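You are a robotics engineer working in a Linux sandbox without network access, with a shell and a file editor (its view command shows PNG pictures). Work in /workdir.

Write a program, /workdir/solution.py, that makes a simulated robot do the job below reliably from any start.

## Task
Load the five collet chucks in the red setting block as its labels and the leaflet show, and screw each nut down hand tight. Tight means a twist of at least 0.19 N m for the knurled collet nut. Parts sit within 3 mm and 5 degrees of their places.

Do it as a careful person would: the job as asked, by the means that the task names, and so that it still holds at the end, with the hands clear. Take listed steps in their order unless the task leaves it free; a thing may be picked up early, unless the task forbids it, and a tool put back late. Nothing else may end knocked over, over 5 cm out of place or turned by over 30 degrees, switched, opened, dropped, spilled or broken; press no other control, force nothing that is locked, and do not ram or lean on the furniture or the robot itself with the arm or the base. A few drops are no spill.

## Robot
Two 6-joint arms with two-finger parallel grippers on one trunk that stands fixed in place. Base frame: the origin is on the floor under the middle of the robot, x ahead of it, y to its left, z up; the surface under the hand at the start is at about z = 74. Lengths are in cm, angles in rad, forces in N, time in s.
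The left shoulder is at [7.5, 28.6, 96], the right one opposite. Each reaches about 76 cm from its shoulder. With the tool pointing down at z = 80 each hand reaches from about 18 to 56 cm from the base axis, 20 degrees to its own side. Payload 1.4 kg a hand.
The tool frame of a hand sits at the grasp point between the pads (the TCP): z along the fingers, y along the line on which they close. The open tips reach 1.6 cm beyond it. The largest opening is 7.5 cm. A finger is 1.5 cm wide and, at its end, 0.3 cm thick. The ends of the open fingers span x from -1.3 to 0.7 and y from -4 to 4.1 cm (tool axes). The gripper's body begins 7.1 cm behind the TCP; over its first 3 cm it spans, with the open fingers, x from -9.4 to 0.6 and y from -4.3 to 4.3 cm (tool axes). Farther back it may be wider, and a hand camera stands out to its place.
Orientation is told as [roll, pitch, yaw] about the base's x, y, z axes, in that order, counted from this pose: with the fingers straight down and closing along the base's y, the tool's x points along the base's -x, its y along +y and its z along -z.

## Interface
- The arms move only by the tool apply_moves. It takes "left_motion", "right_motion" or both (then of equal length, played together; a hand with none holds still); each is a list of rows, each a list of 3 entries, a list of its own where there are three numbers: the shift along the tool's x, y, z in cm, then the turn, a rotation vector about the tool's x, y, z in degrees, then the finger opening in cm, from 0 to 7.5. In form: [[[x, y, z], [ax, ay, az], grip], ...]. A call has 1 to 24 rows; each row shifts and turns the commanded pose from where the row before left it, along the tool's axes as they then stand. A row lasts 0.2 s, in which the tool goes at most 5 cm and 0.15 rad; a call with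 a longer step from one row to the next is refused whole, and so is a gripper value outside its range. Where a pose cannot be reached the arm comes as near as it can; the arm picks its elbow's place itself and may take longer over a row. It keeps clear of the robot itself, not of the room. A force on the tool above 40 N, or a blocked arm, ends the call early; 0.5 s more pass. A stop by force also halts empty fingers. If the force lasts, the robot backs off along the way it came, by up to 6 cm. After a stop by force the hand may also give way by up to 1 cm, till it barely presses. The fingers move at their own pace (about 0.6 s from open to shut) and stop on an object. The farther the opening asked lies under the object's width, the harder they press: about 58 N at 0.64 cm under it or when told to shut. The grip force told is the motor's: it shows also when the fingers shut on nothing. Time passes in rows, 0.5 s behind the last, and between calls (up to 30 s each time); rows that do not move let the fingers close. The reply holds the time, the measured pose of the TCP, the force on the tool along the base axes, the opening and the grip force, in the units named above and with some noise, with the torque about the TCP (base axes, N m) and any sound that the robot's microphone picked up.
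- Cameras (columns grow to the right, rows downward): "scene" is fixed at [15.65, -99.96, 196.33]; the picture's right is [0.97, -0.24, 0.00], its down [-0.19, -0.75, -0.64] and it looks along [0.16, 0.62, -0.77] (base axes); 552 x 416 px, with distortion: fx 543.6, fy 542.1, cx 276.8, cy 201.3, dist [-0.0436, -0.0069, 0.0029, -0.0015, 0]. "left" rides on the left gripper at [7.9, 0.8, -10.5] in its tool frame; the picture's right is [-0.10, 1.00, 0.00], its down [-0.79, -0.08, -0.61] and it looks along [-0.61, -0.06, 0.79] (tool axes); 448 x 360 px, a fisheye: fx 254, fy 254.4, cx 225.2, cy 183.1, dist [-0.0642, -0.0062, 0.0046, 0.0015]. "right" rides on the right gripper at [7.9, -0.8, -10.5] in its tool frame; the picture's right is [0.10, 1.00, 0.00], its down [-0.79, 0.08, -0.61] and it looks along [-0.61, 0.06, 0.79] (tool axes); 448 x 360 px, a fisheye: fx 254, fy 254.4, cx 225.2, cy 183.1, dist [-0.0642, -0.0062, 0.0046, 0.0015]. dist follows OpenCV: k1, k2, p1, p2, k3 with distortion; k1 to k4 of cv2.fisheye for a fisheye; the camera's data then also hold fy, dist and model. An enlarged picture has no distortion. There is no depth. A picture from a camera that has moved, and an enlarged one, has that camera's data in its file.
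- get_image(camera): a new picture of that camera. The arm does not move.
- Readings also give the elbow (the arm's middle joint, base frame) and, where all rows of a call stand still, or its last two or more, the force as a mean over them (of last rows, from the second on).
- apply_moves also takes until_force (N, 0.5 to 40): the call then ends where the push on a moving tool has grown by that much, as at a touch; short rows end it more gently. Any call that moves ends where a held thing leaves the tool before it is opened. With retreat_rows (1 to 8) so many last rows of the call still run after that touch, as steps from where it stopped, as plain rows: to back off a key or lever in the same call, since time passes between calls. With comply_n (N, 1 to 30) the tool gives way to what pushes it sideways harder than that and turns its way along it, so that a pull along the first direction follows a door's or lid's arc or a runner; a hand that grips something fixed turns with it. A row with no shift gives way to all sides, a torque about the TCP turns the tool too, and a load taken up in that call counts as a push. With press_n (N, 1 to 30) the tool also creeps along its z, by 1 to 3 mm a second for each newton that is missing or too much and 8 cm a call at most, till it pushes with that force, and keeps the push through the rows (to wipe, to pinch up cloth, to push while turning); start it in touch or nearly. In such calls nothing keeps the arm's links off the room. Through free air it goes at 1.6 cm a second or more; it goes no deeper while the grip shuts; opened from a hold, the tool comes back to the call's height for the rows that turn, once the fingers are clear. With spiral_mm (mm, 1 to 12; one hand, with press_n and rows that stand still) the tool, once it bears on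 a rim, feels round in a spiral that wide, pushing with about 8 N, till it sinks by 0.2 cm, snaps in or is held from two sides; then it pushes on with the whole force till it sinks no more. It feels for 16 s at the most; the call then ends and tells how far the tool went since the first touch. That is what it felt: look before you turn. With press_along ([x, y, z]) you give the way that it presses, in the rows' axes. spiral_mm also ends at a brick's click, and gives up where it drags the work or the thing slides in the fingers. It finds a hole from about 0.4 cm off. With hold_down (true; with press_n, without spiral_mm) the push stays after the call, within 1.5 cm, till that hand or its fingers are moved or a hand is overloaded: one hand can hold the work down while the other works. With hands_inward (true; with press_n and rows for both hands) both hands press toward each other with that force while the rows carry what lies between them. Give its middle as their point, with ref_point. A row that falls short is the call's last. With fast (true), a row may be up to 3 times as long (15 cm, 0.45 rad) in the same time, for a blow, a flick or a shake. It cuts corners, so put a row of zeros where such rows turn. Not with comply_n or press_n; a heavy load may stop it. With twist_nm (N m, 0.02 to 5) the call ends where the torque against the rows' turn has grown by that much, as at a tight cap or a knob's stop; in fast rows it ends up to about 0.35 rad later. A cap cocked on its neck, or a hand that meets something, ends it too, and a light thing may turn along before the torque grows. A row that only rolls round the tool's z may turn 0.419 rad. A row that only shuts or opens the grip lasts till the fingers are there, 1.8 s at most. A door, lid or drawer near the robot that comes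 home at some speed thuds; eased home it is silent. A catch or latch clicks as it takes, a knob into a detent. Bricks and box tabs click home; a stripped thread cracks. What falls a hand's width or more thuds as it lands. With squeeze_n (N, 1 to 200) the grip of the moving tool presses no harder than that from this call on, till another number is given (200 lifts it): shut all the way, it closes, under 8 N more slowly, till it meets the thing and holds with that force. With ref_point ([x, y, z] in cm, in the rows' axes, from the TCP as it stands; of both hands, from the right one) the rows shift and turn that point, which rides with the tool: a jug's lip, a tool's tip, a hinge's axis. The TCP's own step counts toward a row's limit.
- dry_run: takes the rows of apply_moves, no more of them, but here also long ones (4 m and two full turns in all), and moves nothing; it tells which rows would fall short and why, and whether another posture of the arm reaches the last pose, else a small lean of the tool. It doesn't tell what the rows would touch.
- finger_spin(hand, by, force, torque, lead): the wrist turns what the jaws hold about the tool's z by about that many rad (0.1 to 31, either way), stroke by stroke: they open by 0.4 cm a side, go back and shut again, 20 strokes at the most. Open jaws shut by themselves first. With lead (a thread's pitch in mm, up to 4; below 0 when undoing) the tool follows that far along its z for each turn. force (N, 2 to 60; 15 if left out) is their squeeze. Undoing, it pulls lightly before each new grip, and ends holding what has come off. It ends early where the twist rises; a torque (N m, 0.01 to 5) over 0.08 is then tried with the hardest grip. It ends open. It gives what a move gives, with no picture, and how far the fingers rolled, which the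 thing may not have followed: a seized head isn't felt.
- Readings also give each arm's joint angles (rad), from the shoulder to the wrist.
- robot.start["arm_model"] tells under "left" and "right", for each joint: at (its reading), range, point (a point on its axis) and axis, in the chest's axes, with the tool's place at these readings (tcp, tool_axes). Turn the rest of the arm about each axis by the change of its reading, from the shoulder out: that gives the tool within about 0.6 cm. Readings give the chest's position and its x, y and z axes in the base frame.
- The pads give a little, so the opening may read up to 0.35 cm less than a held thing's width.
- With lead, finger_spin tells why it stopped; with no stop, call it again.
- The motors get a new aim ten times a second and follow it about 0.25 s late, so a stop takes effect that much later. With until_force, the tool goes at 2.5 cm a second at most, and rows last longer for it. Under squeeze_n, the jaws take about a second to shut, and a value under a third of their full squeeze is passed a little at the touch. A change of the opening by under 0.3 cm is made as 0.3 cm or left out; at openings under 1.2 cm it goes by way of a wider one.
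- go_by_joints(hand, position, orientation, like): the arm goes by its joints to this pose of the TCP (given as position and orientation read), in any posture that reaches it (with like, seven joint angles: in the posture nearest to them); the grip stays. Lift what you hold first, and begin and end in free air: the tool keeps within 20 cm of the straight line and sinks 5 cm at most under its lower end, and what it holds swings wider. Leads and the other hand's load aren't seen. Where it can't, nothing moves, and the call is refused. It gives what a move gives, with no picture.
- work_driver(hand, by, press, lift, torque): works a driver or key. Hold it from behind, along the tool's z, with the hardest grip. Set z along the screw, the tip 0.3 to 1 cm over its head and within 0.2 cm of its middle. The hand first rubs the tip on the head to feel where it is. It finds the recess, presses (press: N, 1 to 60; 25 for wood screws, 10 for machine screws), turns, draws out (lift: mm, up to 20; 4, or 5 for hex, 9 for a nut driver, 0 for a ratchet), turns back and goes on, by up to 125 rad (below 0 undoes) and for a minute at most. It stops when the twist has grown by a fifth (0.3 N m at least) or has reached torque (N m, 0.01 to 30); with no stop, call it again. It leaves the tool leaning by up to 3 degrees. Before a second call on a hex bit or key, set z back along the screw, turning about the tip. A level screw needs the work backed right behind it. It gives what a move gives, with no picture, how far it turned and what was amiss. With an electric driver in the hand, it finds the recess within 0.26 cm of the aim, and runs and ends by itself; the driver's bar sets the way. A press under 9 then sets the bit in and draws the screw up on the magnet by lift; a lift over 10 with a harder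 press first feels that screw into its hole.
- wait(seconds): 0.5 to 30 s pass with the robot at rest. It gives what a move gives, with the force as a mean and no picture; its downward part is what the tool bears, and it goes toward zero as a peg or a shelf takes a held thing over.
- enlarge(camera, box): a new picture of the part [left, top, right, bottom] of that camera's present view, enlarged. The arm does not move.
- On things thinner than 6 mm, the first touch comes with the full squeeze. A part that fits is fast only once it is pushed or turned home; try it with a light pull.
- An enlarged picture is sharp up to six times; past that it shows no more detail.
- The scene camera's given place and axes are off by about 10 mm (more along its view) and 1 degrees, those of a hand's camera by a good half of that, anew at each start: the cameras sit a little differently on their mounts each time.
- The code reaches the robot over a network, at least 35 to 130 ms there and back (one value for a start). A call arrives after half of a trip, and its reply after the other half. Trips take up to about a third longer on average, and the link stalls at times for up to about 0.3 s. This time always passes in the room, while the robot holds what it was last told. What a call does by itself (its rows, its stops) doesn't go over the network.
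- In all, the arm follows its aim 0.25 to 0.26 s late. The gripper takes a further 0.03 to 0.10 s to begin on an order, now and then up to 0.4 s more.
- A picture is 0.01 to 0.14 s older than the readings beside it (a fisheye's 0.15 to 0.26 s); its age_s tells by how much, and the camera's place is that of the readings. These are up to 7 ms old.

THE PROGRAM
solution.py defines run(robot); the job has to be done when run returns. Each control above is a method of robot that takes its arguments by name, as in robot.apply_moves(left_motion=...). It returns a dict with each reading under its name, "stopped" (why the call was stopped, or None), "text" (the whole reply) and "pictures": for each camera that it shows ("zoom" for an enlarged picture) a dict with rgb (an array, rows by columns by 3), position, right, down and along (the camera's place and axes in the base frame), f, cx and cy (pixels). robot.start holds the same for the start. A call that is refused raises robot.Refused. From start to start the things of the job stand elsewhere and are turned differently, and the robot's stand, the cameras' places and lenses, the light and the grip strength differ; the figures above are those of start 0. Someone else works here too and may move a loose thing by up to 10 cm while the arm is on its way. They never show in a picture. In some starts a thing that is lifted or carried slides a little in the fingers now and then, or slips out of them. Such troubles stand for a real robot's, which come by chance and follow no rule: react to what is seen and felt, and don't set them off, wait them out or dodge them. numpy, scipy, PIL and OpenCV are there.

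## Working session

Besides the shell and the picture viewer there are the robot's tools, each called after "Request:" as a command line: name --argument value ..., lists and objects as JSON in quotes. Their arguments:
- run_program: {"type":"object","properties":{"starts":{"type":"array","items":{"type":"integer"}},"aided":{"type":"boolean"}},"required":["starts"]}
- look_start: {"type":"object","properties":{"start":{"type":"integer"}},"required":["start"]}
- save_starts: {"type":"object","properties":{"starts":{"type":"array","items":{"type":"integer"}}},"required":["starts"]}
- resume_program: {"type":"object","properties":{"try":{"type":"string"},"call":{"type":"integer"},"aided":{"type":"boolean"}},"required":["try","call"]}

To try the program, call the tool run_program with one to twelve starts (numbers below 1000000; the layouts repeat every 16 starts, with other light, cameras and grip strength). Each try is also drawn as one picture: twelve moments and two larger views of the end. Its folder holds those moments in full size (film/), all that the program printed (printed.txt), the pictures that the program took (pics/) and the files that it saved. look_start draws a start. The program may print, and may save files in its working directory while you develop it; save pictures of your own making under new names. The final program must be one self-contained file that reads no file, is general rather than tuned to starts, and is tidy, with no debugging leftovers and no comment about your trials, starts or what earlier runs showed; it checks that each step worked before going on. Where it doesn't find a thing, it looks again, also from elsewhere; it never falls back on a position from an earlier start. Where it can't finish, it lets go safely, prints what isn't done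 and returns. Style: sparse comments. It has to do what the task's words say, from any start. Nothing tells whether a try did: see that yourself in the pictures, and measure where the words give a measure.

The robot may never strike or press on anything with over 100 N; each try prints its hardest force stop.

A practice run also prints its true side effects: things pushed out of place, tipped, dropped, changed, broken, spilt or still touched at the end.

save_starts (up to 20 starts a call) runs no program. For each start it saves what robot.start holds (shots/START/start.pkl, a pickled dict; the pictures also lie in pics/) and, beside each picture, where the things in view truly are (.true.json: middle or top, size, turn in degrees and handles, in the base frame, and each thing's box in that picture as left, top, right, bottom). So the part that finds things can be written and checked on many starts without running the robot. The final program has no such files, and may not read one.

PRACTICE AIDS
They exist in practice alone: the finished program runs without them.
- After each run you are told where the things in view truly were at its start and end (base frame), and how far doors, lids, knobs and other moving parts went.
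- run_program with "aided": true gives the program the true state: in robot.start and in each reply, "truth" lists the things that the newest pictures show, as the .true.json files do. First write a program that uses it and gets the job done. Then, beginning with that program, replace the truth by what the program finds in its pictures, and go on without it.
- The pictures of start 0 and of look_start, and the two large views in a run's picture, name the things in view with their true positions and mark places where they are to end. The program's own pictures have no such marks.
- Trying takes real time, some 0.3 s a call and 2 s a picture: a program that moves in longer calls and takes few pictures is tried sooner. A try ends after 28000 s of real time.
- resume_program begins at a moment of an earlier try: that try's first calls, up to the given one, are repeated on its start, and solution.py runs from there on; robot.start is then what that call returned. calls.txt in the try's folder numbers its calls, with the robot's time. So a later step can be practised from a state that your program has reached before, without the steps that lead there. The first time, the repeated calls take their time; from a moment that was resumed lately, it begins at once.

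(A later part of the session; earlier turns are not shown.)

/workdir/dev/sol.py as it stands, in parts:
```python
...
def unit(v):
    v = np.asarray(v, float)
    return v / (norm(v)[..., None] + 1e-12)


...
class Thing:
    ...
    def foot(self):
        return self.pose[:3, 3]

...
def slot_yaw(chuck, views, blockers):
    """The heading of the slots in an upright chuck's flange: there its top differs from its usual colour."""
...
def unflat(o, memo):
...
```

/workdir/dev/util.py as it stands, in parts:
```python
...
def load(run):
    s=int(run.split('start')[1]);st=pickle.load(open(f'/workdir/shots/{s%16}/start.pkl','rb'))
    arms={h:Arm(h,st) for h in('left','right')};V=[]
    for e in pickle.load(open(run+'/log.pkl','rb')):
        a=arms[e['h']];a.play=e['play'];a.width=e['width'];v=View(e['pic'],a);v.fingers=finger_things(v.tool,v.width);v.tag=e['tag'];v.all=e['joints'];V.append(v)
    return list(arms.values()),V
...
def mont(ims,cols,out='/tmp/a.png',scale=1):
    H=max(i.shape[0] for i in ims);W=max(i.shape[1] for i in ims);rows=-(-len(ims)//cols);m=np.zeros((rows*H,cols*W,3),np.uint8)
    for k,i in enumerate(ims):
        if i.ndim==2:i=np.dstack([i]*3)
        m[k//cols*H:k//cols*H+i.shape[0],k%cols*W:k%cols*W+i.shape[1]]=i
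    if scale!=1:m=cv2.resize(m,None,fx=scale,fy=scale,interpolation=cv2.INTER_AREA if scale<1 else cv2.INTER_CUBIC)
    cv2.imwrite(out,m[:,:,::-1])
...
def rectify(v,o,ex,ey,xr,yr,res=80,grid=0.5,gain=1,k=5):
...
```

Request:
run_program --starts '[34,35,36,37,38,39,40,41,42,43,44,45]'

```text
start 34: the program ran to its end; ended at 2276 s after 1378 calls; force stops 1, the hardest at 40 N; side effects: none; picture: runs/020_start34/film.png
truly, at the start (base frame, cm): collet chuck middle [32.7, 13.2, 75.9], turned 29.0 degrees; red collet middle [40.0, -41.4, 75.8], turned 147.0 degrees; gold twist drill middle [55.1, -32.9, 79.0], turned -96.0 degrees; collet chuck middle [53.9, 46.0, 76.2], turned -139.0 degrees; yellow collet middle [41.2, -9.5, 75.8], turned 38.0 degrees; silver slot drill middle [53.9, -44.8, 78.0], turned -96.0 degrees; collet chuck middle [38.2, -0.7, 76.2], turned 51.0 degrees; green collet middle [58.1, -23.4, 75.8], turned -38.0 degrees; grey reamer middle [54.3, -40.8, 79.6], turned -96.0 degrees; collet chuck middle [57.8, 27.8, 76.2], turned 80.0 degrees; blue collet middle [35.3, -36.8, 75.8], turned 50.0 degrees; black spot drill middle [55.5, -28.9, 78.4], turned -96.0 degrees; collet chuck middle [43.9, 17.7, 76.0], turned -70.0 degrees; white collet middle [68.7, -32.0, 75.8], turned -135.0 degrees; purple end mill middle [54.7, -36.9, 78.5], turned -96.0 degrees; knurled collet nut middle [70.6, -8.8, 75.1], turned -5.0 degrees
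truly, at the end (base frame, cm): collet chuck middle [56.0, -12.8, 81.0], turned -91.0 degrees; red collet middle [56.0, 12.8, 86.8], turned 134.0 degrees; gold twist drill middle [56.0, 12.8, 89.6], turned -61.0 degrees; collet chuck middle [56.0, -6.4, 81.0], turned 89.0 degrees; yellow collet middle [55.9, 6.5, 86.8], turned 30.0 degrees; silver slot drill middle [56.0, 6.5, 88.6], turned 0.0 degrees; collet chuck middle [56.0, 6.5, 81.0], turned -90.0 degrees; green collet middle [56.1, 0.0, 86.8], turned -31.0 degrees; grey reamer middle [56.1, 0.0, 90.2], turned -92.0 degrees; collet chuck middle [56.0, 0.0, 81.0], turned 90.0 degrees; blue collet middle [56.0, -6.3, 86.8], turned 55.0 degrees; black spot drill middle [56.0, -6.4, 89.0], turned -5.0 degrees; collet chuck middle [56.0, 12.8, 81.0], turned 89.0 degrees; white collet middle [56.0, -12.8, 86.8], turned -120.0 degrees; purple end mill middle [56.0, -12.8, 89.1], turned 179.0 degrees; knurled collet nut middle [56.0, 0.0, 87.6], turned -26.0 degrees
All five chucks are loaded and tight.

start 35: the program ran to its end; ended at 2420 s after 1409 calls; force stops 0; side effects: none; picture: runs/020_start35/film.png
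truly, at the start (base frame, cm): collet chuck middle [26.7, 31.7, 76.0], turned -135.0 degrees; red collet middle [38.2, -12.6, 75.8], turned -85.0 degrees; gold twist drill middle [49.3, -35.2, 79.0], turned -83.0 degrees; collet chuck middle [52.7, 25.1, 76.2], turned -159.0 degrees; yellow collet middle [51.0, -60.1, 75.8], turned -54.0 degrees; silver slot drill middle [50.8, -47.1, 78.0], turned -83.0 degrees; collet chuck middle [45.0, 8.5, 76.2], turned 1.0 degrees; green collet middle [33.0, -45.8, 75.8], turned 70.0 degrees; grey reamer middle [50.3, -43.1, 79.6], turned -83.0 degrees; collet chuck middle [49.8, 42.7, 76.0], turned 80.0 degrees; blue collet middle [43.5, -10.2, 75.8], turned 174.0 degrees; black spot drill middle [48.8, -31.2, 78.4], turned -83.0 degrees; collet chuck middle [39.0, -2.8, 76.2], turned 90.0 degrees; white collet middle [28.1, -38.9, 75.8], turned -102.0 degrees; purple end mill middle [49.8, -39.2, 78.5], turned -83.0 degrees; knurled collet nut middle [38.1, 1.6, 75.1], turned 79.0 degrees
truly, at the end (base frame, cm): collet chuck middle [51.0, 7.8, 81.0], turned -90.0 degrees; red collet middle [51.1, 7.8, 86.8], turned -35.0 degrees; gold twist drill middle [51.1, 7.8, 89.6], turned -96.0 degrees; collet chuck middle [51.0, 1.4, 81.0], turned 90.0 degrees; yellow collet middle [51.1, 1.4, 86.8], turned -59.0 degrees; silver slot drill middle [51.0, 1.4, 88.6], turned 31.0 degrees; collet chuck middle [51.0, -17.8, 81.0], turned 89.0 degrees; green collet middle [51.0, -5.0, 86.8], turned -83.0 degrees; grey reamer middle [51.0, -5.0, 90.2], turned -77.0 degrees; collet chuck middle [51.0, -5.0, 81.0], turned 88.0 degrees; blue collet middle [51.0, -11.4, 86.8], turned -158.0 degrees; black spot drill middle [51.0,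 -11.4, 89.0], turned 171.0 degrees; collet chuck middle [51.0, -11.4, 81.0], turned 89.0 degrees; white collet middle [51.0, -17.8, 86.8], turned -45.0 degrees; purple end mill middle [51.0, -17.8, 89.1], turned -43.0 degrees; knurled collet nut middle [51.0, 1.4, 87.6], turned 67.0 degrees
All five chucks are loaded and tight.

start 36: the program ran to its end; ended at 2408 s after 1415 calls; force stops 0; side effects: none; picture: runs/020_start36/film.png
truly, at the start (base frame, cm): collet chuck middle [50.5, 54.7, 76.0], turned 12.0 degrees; red collet middle [33.5, -15.0, 75.8], turned -39.0 degrees; gold twist drill middle [52.6, -30.2, 79.0], turned -86.0 degrees; collet chuck middle [55.6, 50.2, 76.3], turned 97.0 degrees; yellow collet middle [41.7, -0.6, 75.8], turned -102.0 degrees; silver slot drill middle [53.4, -42.2, 78.0], turned -86.0 degrees; collet chuck middle [50.2, 23.5, 76.2], turned 17.0 degrees; green collet middle [47.2, -0.5, 75.8], turned -164.0 degrees; grey reamer middle [53.2, -38.2, 79.6], turned -86.0 degrees; collet chuck middle [64.3, 30.3, 76.2], turned 33.0 degrees; blue collet middle [35.0, -20.7, 75.8], turned -1.0 degrees; black spot drill middle [52.3, -26.2, 78.4], turned -86.0 degrees; collet chuck middle [46.3, 10.4, 75.9], turned -55.0 degrees; white collet middle [58.4, -52.2, 75.8], turned -146.0 degrees; purple end mill middle [52.9, -34.2, 78.5], turned -86.0 degrees; knurled collet nut middle [42.4, -10.6, 75.1], turned 83.0 degrees
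truly, at the end (base frame, cm): collet chuck middle [56.0, 12.8, 81.0], turned -91.0 degrees; red collet middle [56.1, 12.8, 86.8], turned 24.0 degrees; gold twist drill middle [56.1, 12.8, 89.6], turned -66.0 degrees; collet chuck middle [56.0, 6.4, 81.0], turned 89.0 degrees; yellow collet middle [56.0, 6.4, 86.8], turned 176.0 degrees; silver slot drill middle [56.1, 6.4, 88.6], turned -125.0 degrees; collet chuck middle [56.0, 0.0, 81.0], turned 89.0 degrees; green collet middle [56.0, 0.0, 86.8], turned -151.0 degrees; grey reamer middle [56.0, 0.0, 90.2], turned -90.0 degrees; collet chuck middle [56.0, -6.4, 81.0], turned 89.0 degrees; blue collet middle [56.0, -6.4, 86.8], turned -122.0 degrees; black spot drill middle [56.0, -6.4, 89.0], turned -77.0 degrees; collet chuck middle [56.0, -12.8, 81.0], turned 89.0 degrees; white collet middle [55.9, -12.8, 86.8], turned -121.0 degrees; purple end mill middle [56.0, -12.8, 89.1], turned -18.0 degrees; knurled collet nut middle [56.0, -12.8, 87.6], turned 41.0 degrees
All five chucks are loaded and tight.

start 37: the program ran to its end; ended at 3442 s after 2004 calls; force stops 0; side effects: none; picture: runs/020_start37/film.png
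truly, at the start (base frame, cm): collet chuck middle [53.8, 40.3, 75.9], turned -64.0 degrees; red collet middle [64.3, -0.5, 75.8], turned 102.0 degrees; gold twist drill middle [64.3, -25.1, 79.0], turned -103.0 degrees; collet chuck middle [38.2, 5.3, 76.2], turned 57.0 degrees; yellow collet middle [34.6, -31.6, 75.8], turned -101.0 degrees; silver slot drill middle [61.6, -36.8, 78.0], turned -103.0 degrees; collet chuck middle [63.3, 32.6, 76.2], turned 154.0 degrees; green collet middle [37.1, -14.1, 75.8], turned 124.0 degrees; grey reamer middle [62.5, -32.9, 79.6], turned -103.0 degrees; collet chuck middle [50.0, 8.3, 76.2], turned -10.0 degrees; blue collet middle [41.6, -22.2, 75.0], turned -90.0 degrees; black spot drill middle [65.2, -21.2, 78.4], turned -103.0 degrees; collet chuck middle [36.5, 16.6, 75.9], turned -75.0 degrees; white collet middle [46.8, 2.0, 75.8], turned -75.0 degrees; purple end mill middle [63.4, -29.0, 78.5], turned -103.0 degrees; knurled collet nut middle [43.6, -5.8, 75.1], turned -163.0 degrees
truly, at the end (base frame, cm): 
left

start 38: the program ran to its end; ended at 2478 s after 1553 calls; force stops 0; side effects: none; picture: runs/020_start38/film.png
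truly, at the start (base frame, cm): collet chuck middle [31.2, 50.4, 75.9], turned -178.0 degrees; red collet middle [51.0, -6.4, 75.8], turned -78.0 degrees; gold twist drill middle [54.6, -32.2, 79.0], turned -89.0 degrees; collet chuck middle [52.6, 15.6, 76.2], turned 162.0 degrees; yellow collet middle [41.6, -53.8, 75.8], turned 36.0 degrees; silver slot drill middle [54.7, -44.2, 78.0], turned -89.0 degrees; collet chuck middle [33.8, -13.9, 76.2], turned -76.0 degrees; green collet middle [61.5, -29.8, 75.8], turned -173.0 degrees; grey reamer middle [54.7, -40.2, 79.6], turned -89.0 degrees; collet chuck middle [39.2, 8.1, 76.0], turned -15.0 degrees; blue collet middle [48.5, -34.0, 74.9], turned -92.0 degrees; black spot drill middle [54.6, -28.2, 78.4], turned -89.0 degrees; collet chuck middle [56.9, 30.2, 76.2], turned -128.0 degrees; white collet middle [44.9, -4.4, 75.8], turned 2.0 degrees; purple end mill middle [54.6, -36.2, 78.5], turned -89.0 degrees; knurled collet nut middle [37.4, -32.5, 75.1], turned 3.0 degrees
truly, at the end (base frame, cm): collet chuck middle [56.0, -4.9, 81.0], turned 90.0 degrees; red collet middle [56.0, 7.8, 86.8], turned -82.0 degrees; gold twist drill middle [56.0, 7.8, 89.6], turned -22.0 degrees; collet chuck middle [56.0, -17.8, 81.0], turned 88.0 degrees; yellow collet middle [56.0, 1.4, 86.8], turned 30.0 degrees; silver slot drill middle [56.0, 1.4, 88.6], turned -35.0 degrees; collet chuck middle [56.0, -11.4, 81.0], turned 89.0 degrees; green collet middle [56.0, -4.9, 86.8], turned -179.0 degrees; grey reamer middle [56.0, -4.9, 90.2], turned -86.0 degrees; collet chuck middle [56.0, 1.4, 81.0], turned -91.0 degrees; blue collet middle [56.0, -11.4, 86.8], turned -33.0 degrees; black spot drill middle [56.0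, -11.4, 89.0], turned -34.0 degrees; collet chuck middle [56.0, 7.8, 81.0], turned -91.0 degrees; white collet middle [56.0, -17.8, 86.8], turned 11.0 degrees; purple end mill middle [56.0, -17.8, 89.1], turned -49.0 degrees; knurled collet nut middle [56.0, -4.9, 87.6], turned 86.0 degrees
All five chucks are loaded and tight.

start 39: the program ran to its end; ended at 2582 s after 1472 calls; force stops 0; side effects: none; picture: runs/020_start39/film.png
truly, at the start (base frame, cm): red collet middle [73.0, -28.4, 75.8], turned 175.0 degrees; gold twist drill middle [53.9, -34.9, 79.0], turned -92.0 degrees; collet chuck middle [45.5, 12.4, 75.9], turned -85.0 degrees; yellow collet middle [34.2, -31.6, 75.8], turned -9.0 degrees; silver slot drill middle [53.6, -46.9, 78.0], turned -92.0 degrees; collet chuck middle [42.8, 1.6, 76.2], turned 63.0 degrees; green collet middle [42.2, -9.4, 75.8], turned 133.0 degrees; grey reamer middle [53.7, -42.9, 79.6], turned -92.0 degrees; collet chuck middle [61.1, 20.1, 76.2], turned 27.0 degrees; blue collet middle [48.2, -55.3, 75.8], turned 2.0 degrees; black spot drill middle [54.0, -30.9, 78.4], turned -92.0 degrees; collet chuck middle [37.8, 10.1, 75.9], turned -122.0 degrees; white collet middle [46.9, -45.6, 76.6], turned 115.0 degrees; purple end mill middle [53.8, -38.9, 78.5], turned -92.0 degrees; knurled collet nut middle [43.5, -19.0, 75.1], turned 136.0 degrees; knurled collet nut middle [47.2, -7.1, 75.1], turned 5.0 degrees
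truly, at the end (base frame, cm): collet chuck middle [56.0, 1.4, 81.0], turned 89.0 degrees; red collet middle [56.0, 7.8, 86.8], turned -160.0 degrees; gold twist drill middle [56.0, 7.8, 89.6], turned -159.0 degrees; collet chuck middle [56.0, 7.8, 81.0], turned 90.0 degrees; yellow collet middle [56.0, 1.5, 86.8], turned -1.0 degrees; silver slot drill middle [56.0, 1.4, 88.6], turned -121.0 degrees; collet chuck middle [56.0, -11.4, 81.0], turned -91.0 degrees; green collet middle [55.9, -5.0, 86.8], turned 178.0 degrees; grey reamer middle [56.0, -5.0, 90.2], turned -92.0 degrees; collet chuck middle [56.0, -5.0, 81.0], turned 89.0 degrees; blue collet middle [56.0, -11.4, 86.8], turned 59.0 degrees; black spot drill middle [56.0, -11.4, 89.0], turned -32.0 degrees; collet chuck middle [56.0, -17.8, 81.0], turned -91.0 degrees; white collet middle [56.0, -17.8, 86.8], turned 146.0 degrees; purple end mill middle [56.0, -17.8, 89.1], turned -34.0 degrees; knurled collet nut middle [56.0, -17.8, 87.6], turned 137.0 degrees
All five chucks are loaded and tight.

start 40: the program ran to its end; ended at 218 s after 111 calls; force stops 0; side effects: tc chuck2 is still touched; picture: runs/020_start40/film.png
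truly, at the start (base frame, cm): collet chuck middle [31.1, 41.1, 75.9], turned 15.0 degrees; red collet middle [50.1, -4.7, 74.9], turned 58.0 degrees; gold twist drill middle [56.8, -21.7, 79.0], turned -65.0 degrees; collet chuck middle [38.1, 20.7, 76.3], turned -58.0 degrees; yellow collet middle [42.8, 2.3, 75.8], turned 56.0 degrees; silver slot drill middle [61.7, -32.6, 78.0], turned -65.0 degrees; collet chuck middle [59.4, 31.5, 76.2], turned 94.0 degrees; green collet middle [45.9, -3.9, 75.8], turned -157.0 degrees; grey reamer middle [60.1, -29.0, 79.6], turned -65.0 degrees; collet chuck middle [62.0, 51.3, 75.9], turned 6.0 degrees; blue collet middle [45.2, -39.6, 75.8], turned -101.0 degrees; black spot drill middle [55.1, -18.1, 78.4], turned -65.0 degrees; collet chuck middle [54.8, 40.6, 75.9], turned -43.0 degrees; white collet middle [47.1, 1.1, 75.8], turned -168.0 degrees; purple end mill middle [58.4, -25.4, 78.5], turned -65.0 degrees; knurled collet nut middle [43.4, 24.0, 75.1], turned 79.0 degrees
truly, at the end (base frame, cm): collet chuck middle [31.1, 41.1, 75.9], turned 15.0 degrees; red collet middle [50.1, -4.7, 74.9], turned 58.0 degrees; gold twist drill middle [56.8, -21.7, 79.0], turned -65.0 degrees; collet chuck middle [23.1, -39.9, 100.6], turned -126.0 degrees; yellow collet middle [42.8, 2.3, 75.8], turned 56.0 degrees; silver slot drill middle [61.7, -32.6, 78.0], turned -65.0 degrees; collet chuck middle [59.4, 31.5, 76.2], turned 94.0 degrees; green collet middle [45.9, -3.9, 75.8], turned -157.0 degrees; grey reamer middle [60.1, -29.0, 79.6], turned -65.0 degrees; collet chuck middle [62.0, 51.3, 75.9], turned 6.0 degrees; blue collet middle [45.2, -39.6, 75.8], turned -101.0 degrees; black spot drill middle [55.1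, -18.1, 78.4], turned -65.0 degrees; collet chuck middle [54.8, 40.6, 75.9], turned -43.0 degrees; white collet middle [47.1, 1.1, 75.8], turned -168.0 degrees; purple end mill middle [58.4, -25.4, 78.5], turned -65.0 degrees; knurled collet nut middle [43.5, 24.0, 75.1], turned 79.0 degrees
Stopped: out of reach
While clearing the hands: out of reach
While clearing the hands: out of reach
Not done: chuck for 6 mm, chuck for 8 mm, chuck for 9 mm, chuck for 10 mm, chuck for 12 mm, collet for 6 mm, collet for 8 mm, collet for 9 mm, collet for 10 mm, collet for 12 mm, cutter for 6 mm, cutter for 8 mm, cutter for 9 mm, cutter for 10 mm, cutter for 12 mm, nut for 6 mm, nut for 8 mm, nut for 9 mm, nut for 10 mm, nut for 12 mm

start 41: the program ran to its end; ended at 2285 s after 1427 calls; force stops 0; side effects: none; picture: runs/020_start41/film.png
truly, at the start (base frame, cm): collet chuck middle [44.0, 7.3, 75.9], turned -42.0 degrees; red collet middle [54.1, -22.6, 76.8], turned 28.0 degrees; gold twist drill middle [57.7, -33.0, 79.0], turned -82.0 degrees; collet chuck middle [32.9, 9.5, 76.2], turned 56.0 degrees; yellow collet middle [36.4, -27.7, 75.8], turned 126.0 degrees; silver slot drill middle [59.3, -44.9, 78.0], turned -82.0 degrees; collet chuck middle [47.5, -15.2, 76.2], turned 166.0 degrees; green collet middle [36.3, -5.5, 75.8], turned -54.0 degrees; grey reamer middle [58.8, -40.9, 79.6], turned -82.0 degrees; collet chuck middle [50.1, 17.1, 76.0], turned 11.0 degrees; blue collet middle [56.8, -51.9, 75.8], turned 70.0 degrees; black spot drill middle [57.1, -29.0, 78.4], turned -82.0 degrees; collet chuck middle [42.3, 0.1, 76.3], turned 134.0 degrees; white collet middle [33.3, -9.6, 75.8], turned 7.0 degrees; purple end mill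 middle [58.2, -36.9, 78.5], turned -82.0 degrees; knurled collet nut middle [65.7, -23.4, 75.1], turned -111.0 degrees
truly, at the end (base frame, cm): collet chuck middle [56.0, -11.4, 81.0], turned 89.0 degrees; red collet middle [56.1, 7.8, 86.8], turned 50.0 degrees; gold twist drill middle [56.1, 7.8, 89.6], turned -71.0 degrees; collet chuck middle [56.0, -5.0, 81.0], turned 89.0 degrees; yellow collet middle [56.0, 1.4, 86.8], turned 119.0 degrees; silver slot drill middle [56.0, 1.4, 88.6], turned 0.0 degrees; collet chuck middle [56.0, 7.8, 81.0], turned 89.0 degrees; green collet middle [56.0, -5.0, 86.8], turned -61.0 degrees; grey reamer middle [56.0, -5.1, 90.2], turned 29.0 degrees; collet chuck middle [56.0, 1.4, 81.0], turned 90.0 degrees; blue collet middle [56.0, -11.4, 86.8], turned 66.0 degrees; black spot drill middle [55.9, -11.4, 89.0], turned -54.0 degrees; collet chuck middle [56.0, -17.8, 81.0], turned -91.0 degrees; white collet middle [56.0, -17.8, 86.8], turned 152.0 degrees; purple end mill middle [56.0, -17.8, 89.1], turned -57.0 degrees; knurled collet nut middle [56.0, -5.0, 87.6], turned -158.0 degrees
All five chucks are loaded and tight.

start 42: the program ran to its end; ended at 2359 s after 1400 calls; force stops 0; side effects: none; picture: runs/020_start42/film.png
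truly, at the start (base frame, cm): collet chuck middle [47.2, 21.2, 76.0], turned -36.0 degrees; red collet middle [33.2, -40.8, 75.8], turned -111.0 degrees; gold twist drill middle [47.4, -31.0, 79.0], turned -94.0 degrees; collet chuck middle [42.2, 11.4, 76.0], turned -49.0 degrees; yellow collet middle [49.1, -52.2, 75.8], turned 10.0 degrees; silver slot drill middle [46.7, -43.0, 78.0], turned -94.0 degrees; collet chuck middle [39.6, 0.1, 76.2], turned 105.0 degrees; green collet middle [57.3, 6.5, 75.8], turned -45.0 degrees; grey reamer middle [46.9, -39.0, 79.6], turned -94.0 degrees; collet chuck middle [30.7, 8.8, 76.2], turned -118.0 degrees; blue collet middle [59.1, -40.8, 75.8], turned 148.0 degrees; black spot drill middle [47.7, -27.0, 78.4], turned -94.0 degrees; collet chuck middle [54.7, 40.9, 76.2], turned 20.0 degrees; white collet middle [27.5, -18.3, 75.8], turned 174.0 degrees; purple end mill middle [47.2, -35.0, 78.5], turned -94.0 degrees; knurled collet nut middle [36.4, -12.5, 75.1], turned 161.0 degrees
truly, at the end (base frame, cm): collet chuck middle [51.0, -6.4, 81.0], turned 90.0 degrees; red collet middle [51.0, 12.8, 86.8], turned -2.0 degrees; gold twist drill middle [51.0, 12.8, 89.6], turned -2.0 degrees; collet chuck middle [51.0, 12.8, 81.0], turned 89.0 degrees; yellow collet middle [51.0, 6.4, 86.8], turned 30.0 degrees; silver slot drill middle [51.0, 6.4, 88.6], turned 0.0 degrees; collet chuck middle [51.0, 6.4, 81.0], turned 89.0 degrees; green collet middle [51.0, 0.0, 86.8], turned -60.0 degrees; grey reamer middle [51.0, 0.0, 90.2], turned -112.0 degrees; collet chuck middle [51.0, 0.0, 81.0], turned -91.0 degrees; blue collet middle [51.0, -6.4, 86.8], turned 59.0 degrees; black spot drill middle [51.0, -6.4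, 89.0], turned -121.0 degrees; collet chuck middle [51.0, -12.8, 81.0], turned 89.0 degrees; white collet middle [51.1, -12.8, 86.8], turned -91.0 degrees; purple end mill middle [51.1, -12.8, 89.1], turned 179.0 degrees; knurled collet nut middle [51.0, 6.4, 87.6], turned 135.0 degrees
All five chucks are loaded and tight.

start 43: the program ran to its end; ended at 653 s after 389 calls; force stops 0; side effects: tc chuck4 is still touched; picture: runs/020_start43/film.png
truly, at the start (base frame, cm): collet chuck middle [34.5, 40.5, 75.9], turned 124.0 degrees; red collet middle [16.3, -53.4, 75.8], turned 113.0 degrees; gold twist drill middle [37.2, -41.3, 79.0], turned -85.0 degrees; collet chuck middle [42.9, 24.4, 76.2], turned -78.0 degrees; yellow collet middle [45.5, -39.5, 75.8], turned -18.0 degrees; silver slot drill middle [38.3, -53.2, 78.0], turned -85.0 degrees; collet chuck middle [41.9, 11.9, 76.2], turned 147.0 degrees; green collet middle [24.3, -20.9, 75.8], turned -153.0 degrees; grey reamer middle [37.9, -49.2, 79.6], turned -85.0 degrees; collet chuck middle [25.3, 4.1, 75.9], turned 77.0 degrees; blue collet middle [47.9, -25.4, 74.9], turned -92.0 degrees; black spot drill middle [36.8, -37.3, 78.4], turned -85.0 degrees; collet chuck middle [34.8, 12.4, 76.2], turned -163.0 degrees; white collet middle [39.2, -32.5, 74.9], turned 178.0 degrees; purple end mill middle [37.6, -45.2, 78.5], turned -85.0 degrees; knurled collet nut middle [33.0, -9.1, 75.1], turned -64.0 degrees
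truly, at the end (base frame, cm): collet chuck middle [41.0, -3.6, 81.0], turned 90.0 degrees; red collet middle [16.3, -53.4, 75.8], turned 113.0 degrees; gold twist drill middle [37.2, -41.3, 79.0], turned -85.0 degrees; collet chuck middle [41.0, 2.8, 81.0], turned 92.0 degrees; yellow collet middle [45.5, -39.5, 75.8], turned -18.0 degrees; silver slot drill middle [38.3, -53.2, 78.0], turned -85.0 degrees; collet chuck middle [41.0, -10.0, 81.0], turned 91.0 degrees; green collet middle [24.3, -20.9, 75.8], turned -153.0 degrees; grey reamer middle [37.9, -49.2, 79.6], turned -85.0 degrees; collet chuck middle [23.4, 39.9, 100.3], turned -96.0 degrees; blue collet middle [50.9, -43.4, 74.9], turned 149.0 degrees; black spot drill middle [36.8, -37.3, 78.4], turned -85.0 degrees; collet chuck middle [34.8, 12.4, 76.2], turned -163.0 degrees; white collet middle [39.2, -32.5, 74.9], turned 178.0 degrees; purple end mill middle [37.6, -45.2, 78.5], turned -85.0 degrees; knurled collet nut middle [33.0, -9.1, 75.1], turned -64.0 degrees
Stopped: the chuck cannot be put there in this grip
While clearing the hands: the chuck cannot be put there in this grip
While clearing the hands: the chuck cannot be put there in this grip
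Not done: chuck for 10 mm, chuck for 12 mm, collet for 6 mm, collet for 8 mm, collet for 9 mm, collet for 10 mm, collet for 12 mm, cutter for 6 mm, cutter for 8 mm, cutter for 9 mm, cutter for 10 mm, cutter for 12 mm, nut for 6 mm, nut for 8 mm, nut for 9 mm, nut for 10 mm, nut for 12 mm

start 44: the program ran to its end; ended at 2365 s after 1383 calls; force stops 0; side effects: none; picture: runs/020_start44/film.png
truly, at the start (base frame, cm): collet chuck middle [59.9, 32.9, 75.9], turned 101.0 degrees; red collet middle [58.2, -21.0, 75.8], turned 40.0 degrees; gold twist drill middle [51.8, -24.0, 79.0], turned -92.0 degrees; collet chuck middle [36.5, 54.7, 76.2], turned -111.0 degrees; yellow collet middle [44.5, 0.1, 75.8], turned -22.0 degrees; silver slot drill middle [51.5, -36.0, 78.0], turned -92.0 degrees; collet chuck middle [32.9, 4.1, 76.2], turned 14.0 degrees; green collet middle [41.5, -4.7, 75.8], turned -28.0 degrees; grey reamer middle [51.6, -32.0, 79.6], turned -92.0 degrees; collet chuck middle [41.2, 9.8, 76.2], turned -4.0 degrees; blue collet middle [65.2, -18.9, 75.8], turned 149.0 degrees; black spot drill middle [51.9, -20.0, 78.4], turned -92.0 degrees; collet chuck middle [48.3, 17.2, 75.9], turned -17.0 degrees; white collet middle [34.5, -29.8, 75.8], turned -69.0 degrees; purple end mill middle [51.7, -28.0, 78.5], turned -92.0 degrees; knurled collet nut middle [35.6, -23.8, 75.1], turned -162.0 degrees
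truly, at the end (base frame, cm): collet chuck middle [56.0, 5.0, 81.0], turned 89.0 degrees; red collet middle [56.0, 17.8, 86.8], turned -4.0 degrees; gold twist drill middle [56.0, 17.8, 89.6], turned -94.0 degrees; collet chuck middle [56.0, 17.8, 81.0], turned -91.0 degrees; yellow collet middle [55.9, 11.4, 86.8], turned 27.0 degrees; silver slot drill middle [56.0, 11.4, 88.6], turned 26.0 degrees; collet chuck middle [56.0, -7.8, 81.0], turned 89.0 degrees; green collet middle [56.0, 5.0, 86.8], turned -101.0 degrees; grey reamer middle [56.1, 5.0, 90.2], turned -131.0 degrees; collet chuck middle [56.0, -1.4, 81.0], turned 89.0 degrees; blue collet middle [56.0, -1.4, 86.8], turned 89.0 degrees; black spot drill middle [56.1, -1.4, 89.0], turned -61.0 degrees; collet chuck middle [56.0, 11.4, 81.0], turned -91.0 degrees; white collet middle [56.0, -7.8, 86.8], turned 120.0 degrees; purple end mill middle [56.0, -7.8, 89.1], turned -17.0 degrees; knurled collet nut middle [56.0, 5.0, 87.6], turned -80.0 degrees
All five chucks are loaded and tight.

start 45: the program ran to its end; ended at 2013 s after 1224 calls; force stops 0; side effects: none; picture: runs/020_start45/film.png
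truly, at the start (base frame, cm): collet chuck middle [49.4, 27.6, 76.2], turned -105.0 degrees; red collet middle [61.7, -26.8, 75.8], turned -175.0 degrees; gold twist drill middle [49.2, -30.7, 79.0], turned -86.0 degrees; collet chuck middle [32.6, -2.7, 75.9], turned 76.0 degrees; yellow collet middle [59.5, -19.4, 75.8], turned 34.0 degrees; silver slot drill middle [50.1, -42.7, 78.0], turned -86.0 degrees; collet chuck middle [33.6, 11.4, 76.2], turned -3.0 degrees; green collet middle [39.5, 5.1, 75.8], turned -19.0 degrees; grey reamer middle [49.8, -38.7, 79.6], turned -86.0 degrees; collet chuck middle [45.0, 4.2, 76.2], turned -176.0 degrees; blue collet middle [39.2, -45.9, 75.8], turned -148.0 degrees; black spot drill middle [48.9, -26.7, 78.4], turned -86.0 degrees; collet chuck middle [51.6, 36.1, 75.9], turned -173.0 degrees; white collet middle [56.3, -26.0, 75.8], turned 103.0 degrees; purple end mill middle [49.5, -34.7, 78.5], turned -86.0 degrees; knurled collet nut middle [56.9, -13.9, 75.1], turned 148.0 degrees
truly, at the end (base frame, cm): collet chuck middle [51.0, -12.8, 81.0], turned -91.0 degrees; red collet middle [51.0, 12.8, 86.8], turned 178.0 degrees; gold twist drill middle [51.0, 12.8, 89.6], turned -23.0 degrees; collet chuck middle [51.0, 0.0, 81.0], turned 90.0 degrees; yellow collet middle [51.0, 6.5, 86.8], turned 30.0 degrees; silver slot drill middle [51.0, 6.4, 88.6], turned 0.0 degrees; collet chuck middle [51.0, -6.3, 81.0], turned 90.0 degrees; green collet middle [51.0, 0.0, 86.8], turned -27.0 degrees; grey reamer middle [51.0, 0.0, 90.2], turned -11.0 degrees; collet chuck middle [51.0, 12.8, 81.0], turned 89.0 degrees; blue collet middle [50.9, -6.4, 86.8], turned 120.0 degrees; black spot drill middle [51.0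, -6.4, 89.0], turned 150.0 degrees; collet chuck middle [51.0, 6.5, 81.0], turned -90.0 degrees; white collet middle [51.0, -12.8, 86.8], turned 102.0 degrees; purple end mill middle [51.0, -12.7, 89.1], turned 160.0 degrees; knurled collet nut middle [51.0, -6.3, 87.6], turned -92.0 degrees
All five chucks are loaded and tight.
```

```bash
cd /workdir/dev; python3 st.py 020_start37 020_start40 020_start43 | cut -c1-420; grep -h END ../runs/020*/log.txt
```

```text
== 020_start37
 <foundmissing ((collet 10))> <inspectn001_> <inspectn002_> <inspectn003_> <inspectn004_> <inspectn005_> <inspectn006_> <inspectn007_> <inspectn008_>
82 collet6(64,-0)l c5.2>No g3.7/40 h88
99 chuck(38,6)r c1.2>9 g10.3/90 p79 h65 h54 h60 L62/75z-0.18
127 chuck(36,17)r c1.8>12 g11.2/60 p70 h71 h81 h72 L68/66z0.70 s57 S70. L80/73z0.76 s10 S30. L65/77z0.75 s-13 S-39. L65/68z1.02 s83 S117. L78/75z0.77 s-76 S-116. L71/68z-0.03
227 chuck(50,9)l c1.9>10 g10.9/70 p94 !!the chuck is not between the fingers <inspectn040_>
244 chuck(53,41)l c3.4>6 g8.6/60 p72 h74 h77 h81 L74/67z0.70 s82 S95. L69/80z-0.05
287 chuck(63,33)l c1.6>No g10.3/110 p84 h85
305 chuck(40,9)r c0.7>8 g11.2/50 p74 h64 h69 G48 h67 L56/75z0.69 s-14 S-26| L67/77z-0.05
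350 chuck(50,9)r c4.0>No g5.9/73 p66 h84(1.7) !!the chuck cannot be put there in this grip h82
371 chuck(37,9)r c0.8>10 g10.4/70 p90 h62 G47 h68 G47 h74 h52 L66/81z-0.12
402 collet6(48,-14)l c0.8>6 g3.3/30 p91 h82 h81 h84 L79/90z0.10
431 collet9(37,-14)l c0.9>9 g3.3/30 p92 h88 h76 h94 L80/84z0.05
460 collet8(34,-32)r c1.1>8 g3.2/40 p92 h81 h81 h92 L76/91z0.09
489 collet12(41,-22)r c1.4>12 g2.6/80 p62 h59 h53 h52 L83/49z0.10 <foundmissing ((collet 10))> <inspectn107_> <inspectn108_> <inspectn109_> <inspectn110_> <inspectn111_> <inspectn112_> <inspectn113_> <inspectn114_> <foundmissing ((collet 10))> <inspectn115_> <inspectn116_> <inspectn117_> <inspectn118_> <inspectn119_> <inspectn120_> <inspectn121_> <inspectn122_> <foundmissing ((collet 10))> <inspectn123_> <inspectn124
END t3442 r4691 c191
== 020_start40
 <foundmissing ((nut 0))> <inspectn001_> <inspectn002_> <inspectn003_> <inspectn004_> <inspectn005_> <inspectn006_> <inspectn007_>
81 chuck(38,21)r c0.6>12 g11.1/50 p79 h59(3.2) !!the chuck cannot be put there in this grip !!the chuck cannot be put there in this grip !!the chuck cannot be put there in this grip !!out of reach !!out of reach !!out of reach !!out of reach !!out of reach !!out of reach
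END t218 r407 c41
== 020_start43
 <foundmissing ()>
37 collet10(47,-25)r c2.1>No g2.4/100 p93 h84
51 nut(47,-12)r c0.9>No g2.1/10 p87 h84
66 nut(17,-28)r c4.8>No g2.3/19 p49 h87
81 chuck(33,41)l c0.8>8 g10.4/70 p82 h86 h71 h71 L80/74z-0.09
109 chuck(40,12)l c1.0>9 g10.4/80 p79 h81(3.8) h66 h67 L66/73z0.65 s-3 S-15. L63/70z0.59 s-46 S-65. L78/75z0.72 s13 S40| L60/82z-0.04
182 chuck(42,25)l c1.1>6 g11.1/70 p18 !!the chuck is not where it was <inspectn031_> <foundmissing ()>
240 chuck(47,21)l c0.6>6 g11.1/60 p77 h66(4.6) h69 h67 L72/78z0.63 s-12 S-24. L76/75z0.64 s53 S72. L73/71z0.68 s74 S101. L71/56z-0.10
313 chuck(24,4)l c3.8>No g10.8/80 p91 h83
331 chuck(51,33)l c0.8>12 g10.4/70 p90 !!the arm was blocked h96
353 chuck(50,21)l c0.8>10 g11.1/60 p78 h72(4.1) !!the chuck cannot be put there in this grip h74(2.7) !!the chuck cannot be put there in this grip !!the chuck cannot be put there in this grip !!the chuck cannot be put there in this grip !!the chuck cannot be put there in this grip !!the chuck cannot be put there in this grip !!the chuck cannot be put there in this grip !!the chuck cannot be put there in this grip
END t653 r1236 c63
[1378 t2276 r3938 c90] END 211 MB
[1409 t2420 r4004 c94] END 210 MB
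[1415 t2408 r4083 c98] END 209 MB
[2004 t3442 r4691 c191] END 223 MB
[1553 t2478 r4353 c99] END 211 MB
[1472 t2582 r4344 c100] END 212 MB
[111 t218 r407 c41] END 224 MB
[1427 t2286 r4019 c106] END 211 MB
[1400 t2359 r4014 c95] END 213 MB
[389 t653 r1236 c63] END 208 MB
[1383 t2365 r4077 c90] END 208 MB
[1224 t2013 r3543 c97] END 210 MB
```

```bash
cd /workdir/dev; python3 st.py 020_start3[45689] 020_start4[1245] | grep -E "^==|!|<insp|No|missing \(\(|G[0-9]" | cut -c1-330
```

```text
== 020_start34
37 nut(71,-8)r c4.4>No g2.1/50 p72 h74
154 chuck(39,-0)r c1.2>8 g10.3/90 p80 h70 G45 h65 G41 h50 L61/76z0.71 s77 S89. L72/69z0.87 s69 S88. L72/76z0.03
259 chuck(58,29)l c1.8>No g10.3/110 p80 h83
336 collet8(42,-9)l c0.8>8 g3.3/30 p04 !!the collet is not where it was <inspectn067_>
512 cutter12(56,-36)r c0.3>12 g5.6/30 p70 h84 h88 h86 L70/75z0.31 !!the cutter is not home
542 cutter12(57,-12)r c0.4>12 g5.6/30 p74 h83 h87 L67/63z0.50 !!the cutter is not home
691 nut(36,-19)r c0.6>12 g1.9/30 p73 h62 h63 h69 h73 h77 L90/67z0.04 S-108.............x !!the held thing left the tool L86/64z-0.58 S-108|| L79/73z-0.56 T4.24
916 nut(38,-29)r c0.8>10 g1.8/40 p77 !!the force on the tool passed its limit at 40 N (the readings are from after the stop)
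== 020_start35
 <foundmissing ((chuck 0))> <inspectn001_>
43 chuck(53,25)l c0.6>8 g11.1/50 p85 h77 h78 h78 L77/66z0.68 s71 S83. L76/70z0.68 s65 S84. L62/69z0.63 s-20 S-46. L70/72z0.63 s26 S59. L76/73z0.69 s-31 S-71. L81/70z0.68 s-83 S-120. !!the chuck does not drop over the keys L65/55z0.71 s-22 S-35. L68/70z0.67 s13 S32. L72/76z0.71 s-22 S-48. L71/77z0.68 s29 S62. L74/79z-0.11
365 chuck(45,8)l c3.6>No g10.4/100 p83 h78
432 chuck(39,-3)l c6.0>No g11.2/130 p78 h80(7.4) !!the chuck cannot be put there in this grip h74(3.2)
456 chuck(31,3)l c0.8>10 g10.4/70 p35 !!the chuck is not where it was <inspectn086_>
== 020_start36
203 chuck(56,51)l c1.9>No g11.2/120 p82 h83(5.7)
269 chuck(65,31)l c2.5>No g7.6/120 p76 h85
289 chuck(39,57)l c0.8>10 g10.4/70 p86 h57(0.7) G49 h50 h49 L74/62z-0.08
319 chuck(51,24)l c6.2>No g10.3/113 p80 h86
842 nut(34,9)l c0.8>6 g1.9/30 p76 h67 h72 h72 h69 h66 h75 L76/56z0.05 S-108.............x !!the held thing left the tool L80/73z-0.54 S-108|| L89/75z-0.57 T4.21
== 020_start38
37 nut(63,-16)r c5.3>No g2.7/24 h78
82 chuck(34,-14)l c1.0>10 g10.4/80 p81 h63 G35 h62 G45 h69 L70/86z-0.19
164 chuck(39,8)l c1.6>No g10.9/80 p72 h76(0.7)
183 chuck(51,48)l c2.9>8 g11.4/40 p78 h74 h66 h55 L81/65z0.62 s-17 S-29. L63/72z0.75 s56 S76. L75/64z0.70 s-17 S-43. L61/70z0.72 s24 S57. L74/68z0.72 s-33 S-73. L64/65z0.71 s44 S91. !!the chuck does not drop over the keys L72/68z0.74 s-51 S-63. L64/63z0.70 s9 S29. L64/75z-0.04
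547 collet10(49,-34)r c2.9>No g1.9/130 p92 h84
614 cutter12(55,-36)r c0.3>12 g5.6/30 p68 h80 h85 h87 h86 h80 L77/57z2.04 !!the cutter is not home
== 020_start39
 <foundmissing ((chuck 0))> <inspectn001_>
43 chuck(42,39)l c3.1>8 g10.8/80 p83 h64 h56 G48 h55 L61/65z-0.08
72 chuck(42,2)l c1.3>No g10.3/110 p82 !!the held thing left the tool <inspectn010_>
93 chuck(43,2)l c1.6>10 g10.6/90 p81 h65 h65 h73 L64/66z0.71 s80 S93. L70/78z0.73 s-75 S-94. L62/51z0.94 s76 S102. L74/73z0.72 s-19 S-52. L69/73z0.74 s22 S62. L70/75z0.74 s74 S120. !!the chuck does not drop over the keys L69/74z0.74 s23 S36. L74/72z0.72 s-9 S-28. L68/75z0.73 s13 S39. L66/71z0.79 s-12 S-45. L69/77z-0.06
275 chuck(38,10)l c4.1>No g8.5/70 p72 h67
351 chuck(45,12)r c5.8>No g11.1/70 p67 h68
412 chuck(61,20)l c2.0>No g7.7/120 p75 h78(0.6)
468 collet12(47,-46)r c0.5>12 g3.4/20 p81 h50(0.8) h42 h51(1.5) !!out of reach h78
542 collet9(42,-9)r c0.8>9 g3.3/30 p89 !!the collet is not between the fingers <inspectn109_>
== 020_start41
37 nut(68,-5)r c9.8>No g2.2/54 p73 h74(0.7)
141 chuck(50,17)l c3.7>No g11.7/80 p92 h89
205 chuck(44,7)l c5.2>No g5.3/103 p77 h82
227 chuck(45,44)l c0.7>10 g11.2/50 p72 h63 G43 h64 h61 G40 h52 G40 h51 L62/67z0.66 s36 S49. L58/67z-0.26
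285 chuck(42,-0)l c1.2>No g10.3/100 p75 h83
457 collet6(54,-23)r c3.7>No g3.8/0 h88
781 nut(36,-42)r c0.6>12 g1.9/30 p75 G46 h66 h76 h65 h71 h72 h71 h74 L65/57z0.10 S-120............|| L59/57z-0.38 T4.09 !!the nut is not down tight L61/55z-0.39 S-120|| L56/57z-0.38 T4.16 !!the nut is not down tight L53/56z-0.35 S-120|| L61/57z-0.37 T4.20 !!the nut is not down tight L54/58z-0.50 S-120|| L59/59z-0.34 T4.24 !!the 
972 nut(36,-22)l c0.6>6 g1.9/30 p45 h65 h61 h68 h58 h70 h76 h80 h75 L79/69z0.10 S-108.............x !!the held thing left the tool L81/71z-0.53 S-108|| L92/74z-0.55 T4.23
== 020_start42
37 collet9(57,7)l c2.7>No g3.7/20 h82
88 chuck(30,9)r c2.3>9 g7.8/80 p86 h73 h68 h59 h68 L68/72z0.78 s-34 S-47. L59/71z0.67 s22 S42. L58/73z0.70 s-21 S-47. L61/71z0.61 s28 S61. L67/74z0.73 s-22 S-62. L62/69z0.68 s40 S87. !!the chuck does not drop over the keys L69/71z0.68 s-46 S-59. L61/70z0.67 s-80 S-99. L73/70z0.64 s-70 S-96. L74/67z0.66 s8 S41| L63/75z-0.13
278 chuck(42,11)l c2.2>No g6.0/80 p69 h79
357 chuck(47,21)l c3.7>No g8.1/100 p71 h81
420 chuck(39,0)l c2.1>No g7.7/120 p79 h78
439 chuck(31,-5)r c1.0>8 g11.1/50 p81 h71 h73 G43 h66 h73 h70 h72 L66/59z0.67 s21 S34. L62/64z-0.07
== 020_start44
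265 chuck(60,32)l c1.8>No g11.2/110 p85 h87(4.4)
379 collet10(65,-20)r c0.8>10 g3.3/30 p88 !!the held thing left the tool <inspectn082_>
423 collet6(58,-22)r c0.7>No g2.7/20 p87 h85
== 020_start45
37 nut(56,-14)r c2.0>No g2.2/13 h78
210 chuck(44,4)r c2.9>6 g10.6/90 p80 h80 h53 G42 h57(0.5) h67(0.5) h63 L67/77z0.65 s-22 S-34. L65/80z0.03
396 cutter12(49,-35)r c0.1>12 g5.7/20 p63 h77 h82 h87 L74/68z0.35 !!the cutter is not home
624 nut(56,-43)r c0.4>12 g2.0/20 p77 !!the held thing left the tool <inspectn158_>
1089 nut(30,-26)l c0.6>9 g1.9/30 p43 !!the nut is not between the fingers <inspectn222_>
```

```bash
cd /workdir/dev; cat > q.py <<'EOF'
from util import *
ims=[]
fs=sorted(glob.glob('/workdir/runs/020_start3[589]/n*_slot.pkl'))
print(len(glob.glob('/workdir/runs/020_*/n*_slot.pkl')))
for f in fs[:40]:
    views,_,allt=unflat(pickle.load(open(f,'rb')),{})
    cs=[t for t in allt if t.kind=='chuck' and abs(t.foot[2]-75.6)<.05 and t.upright]
    c=cs[0];y=slot_yaw(c,views,allt)
    v=max(views,key=lambda v:unit(v.eye-c.middle)[2])
    im=rectify(v,c.foot+9.1*Z,X,Y,(-3,3),(-3,3),30,grid=50,gain=1.7)
    for s in(-1,1): cv2.circle(im,(int(90+s*78*np.cos(y)),int(90-s*78*np.sin(y))),4,(255,0,255),-1)
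    cv2.putText(im,f.split('start')[1][:7]+' %d'%np.degrees(np.arcsin(unit(v.eye-c.middle)[2])),(2,174),0,.45,(255,255,0),1)
    ims.append(im)
mont(ims,8)
EOF
python3 q.py
```

```text
98
```

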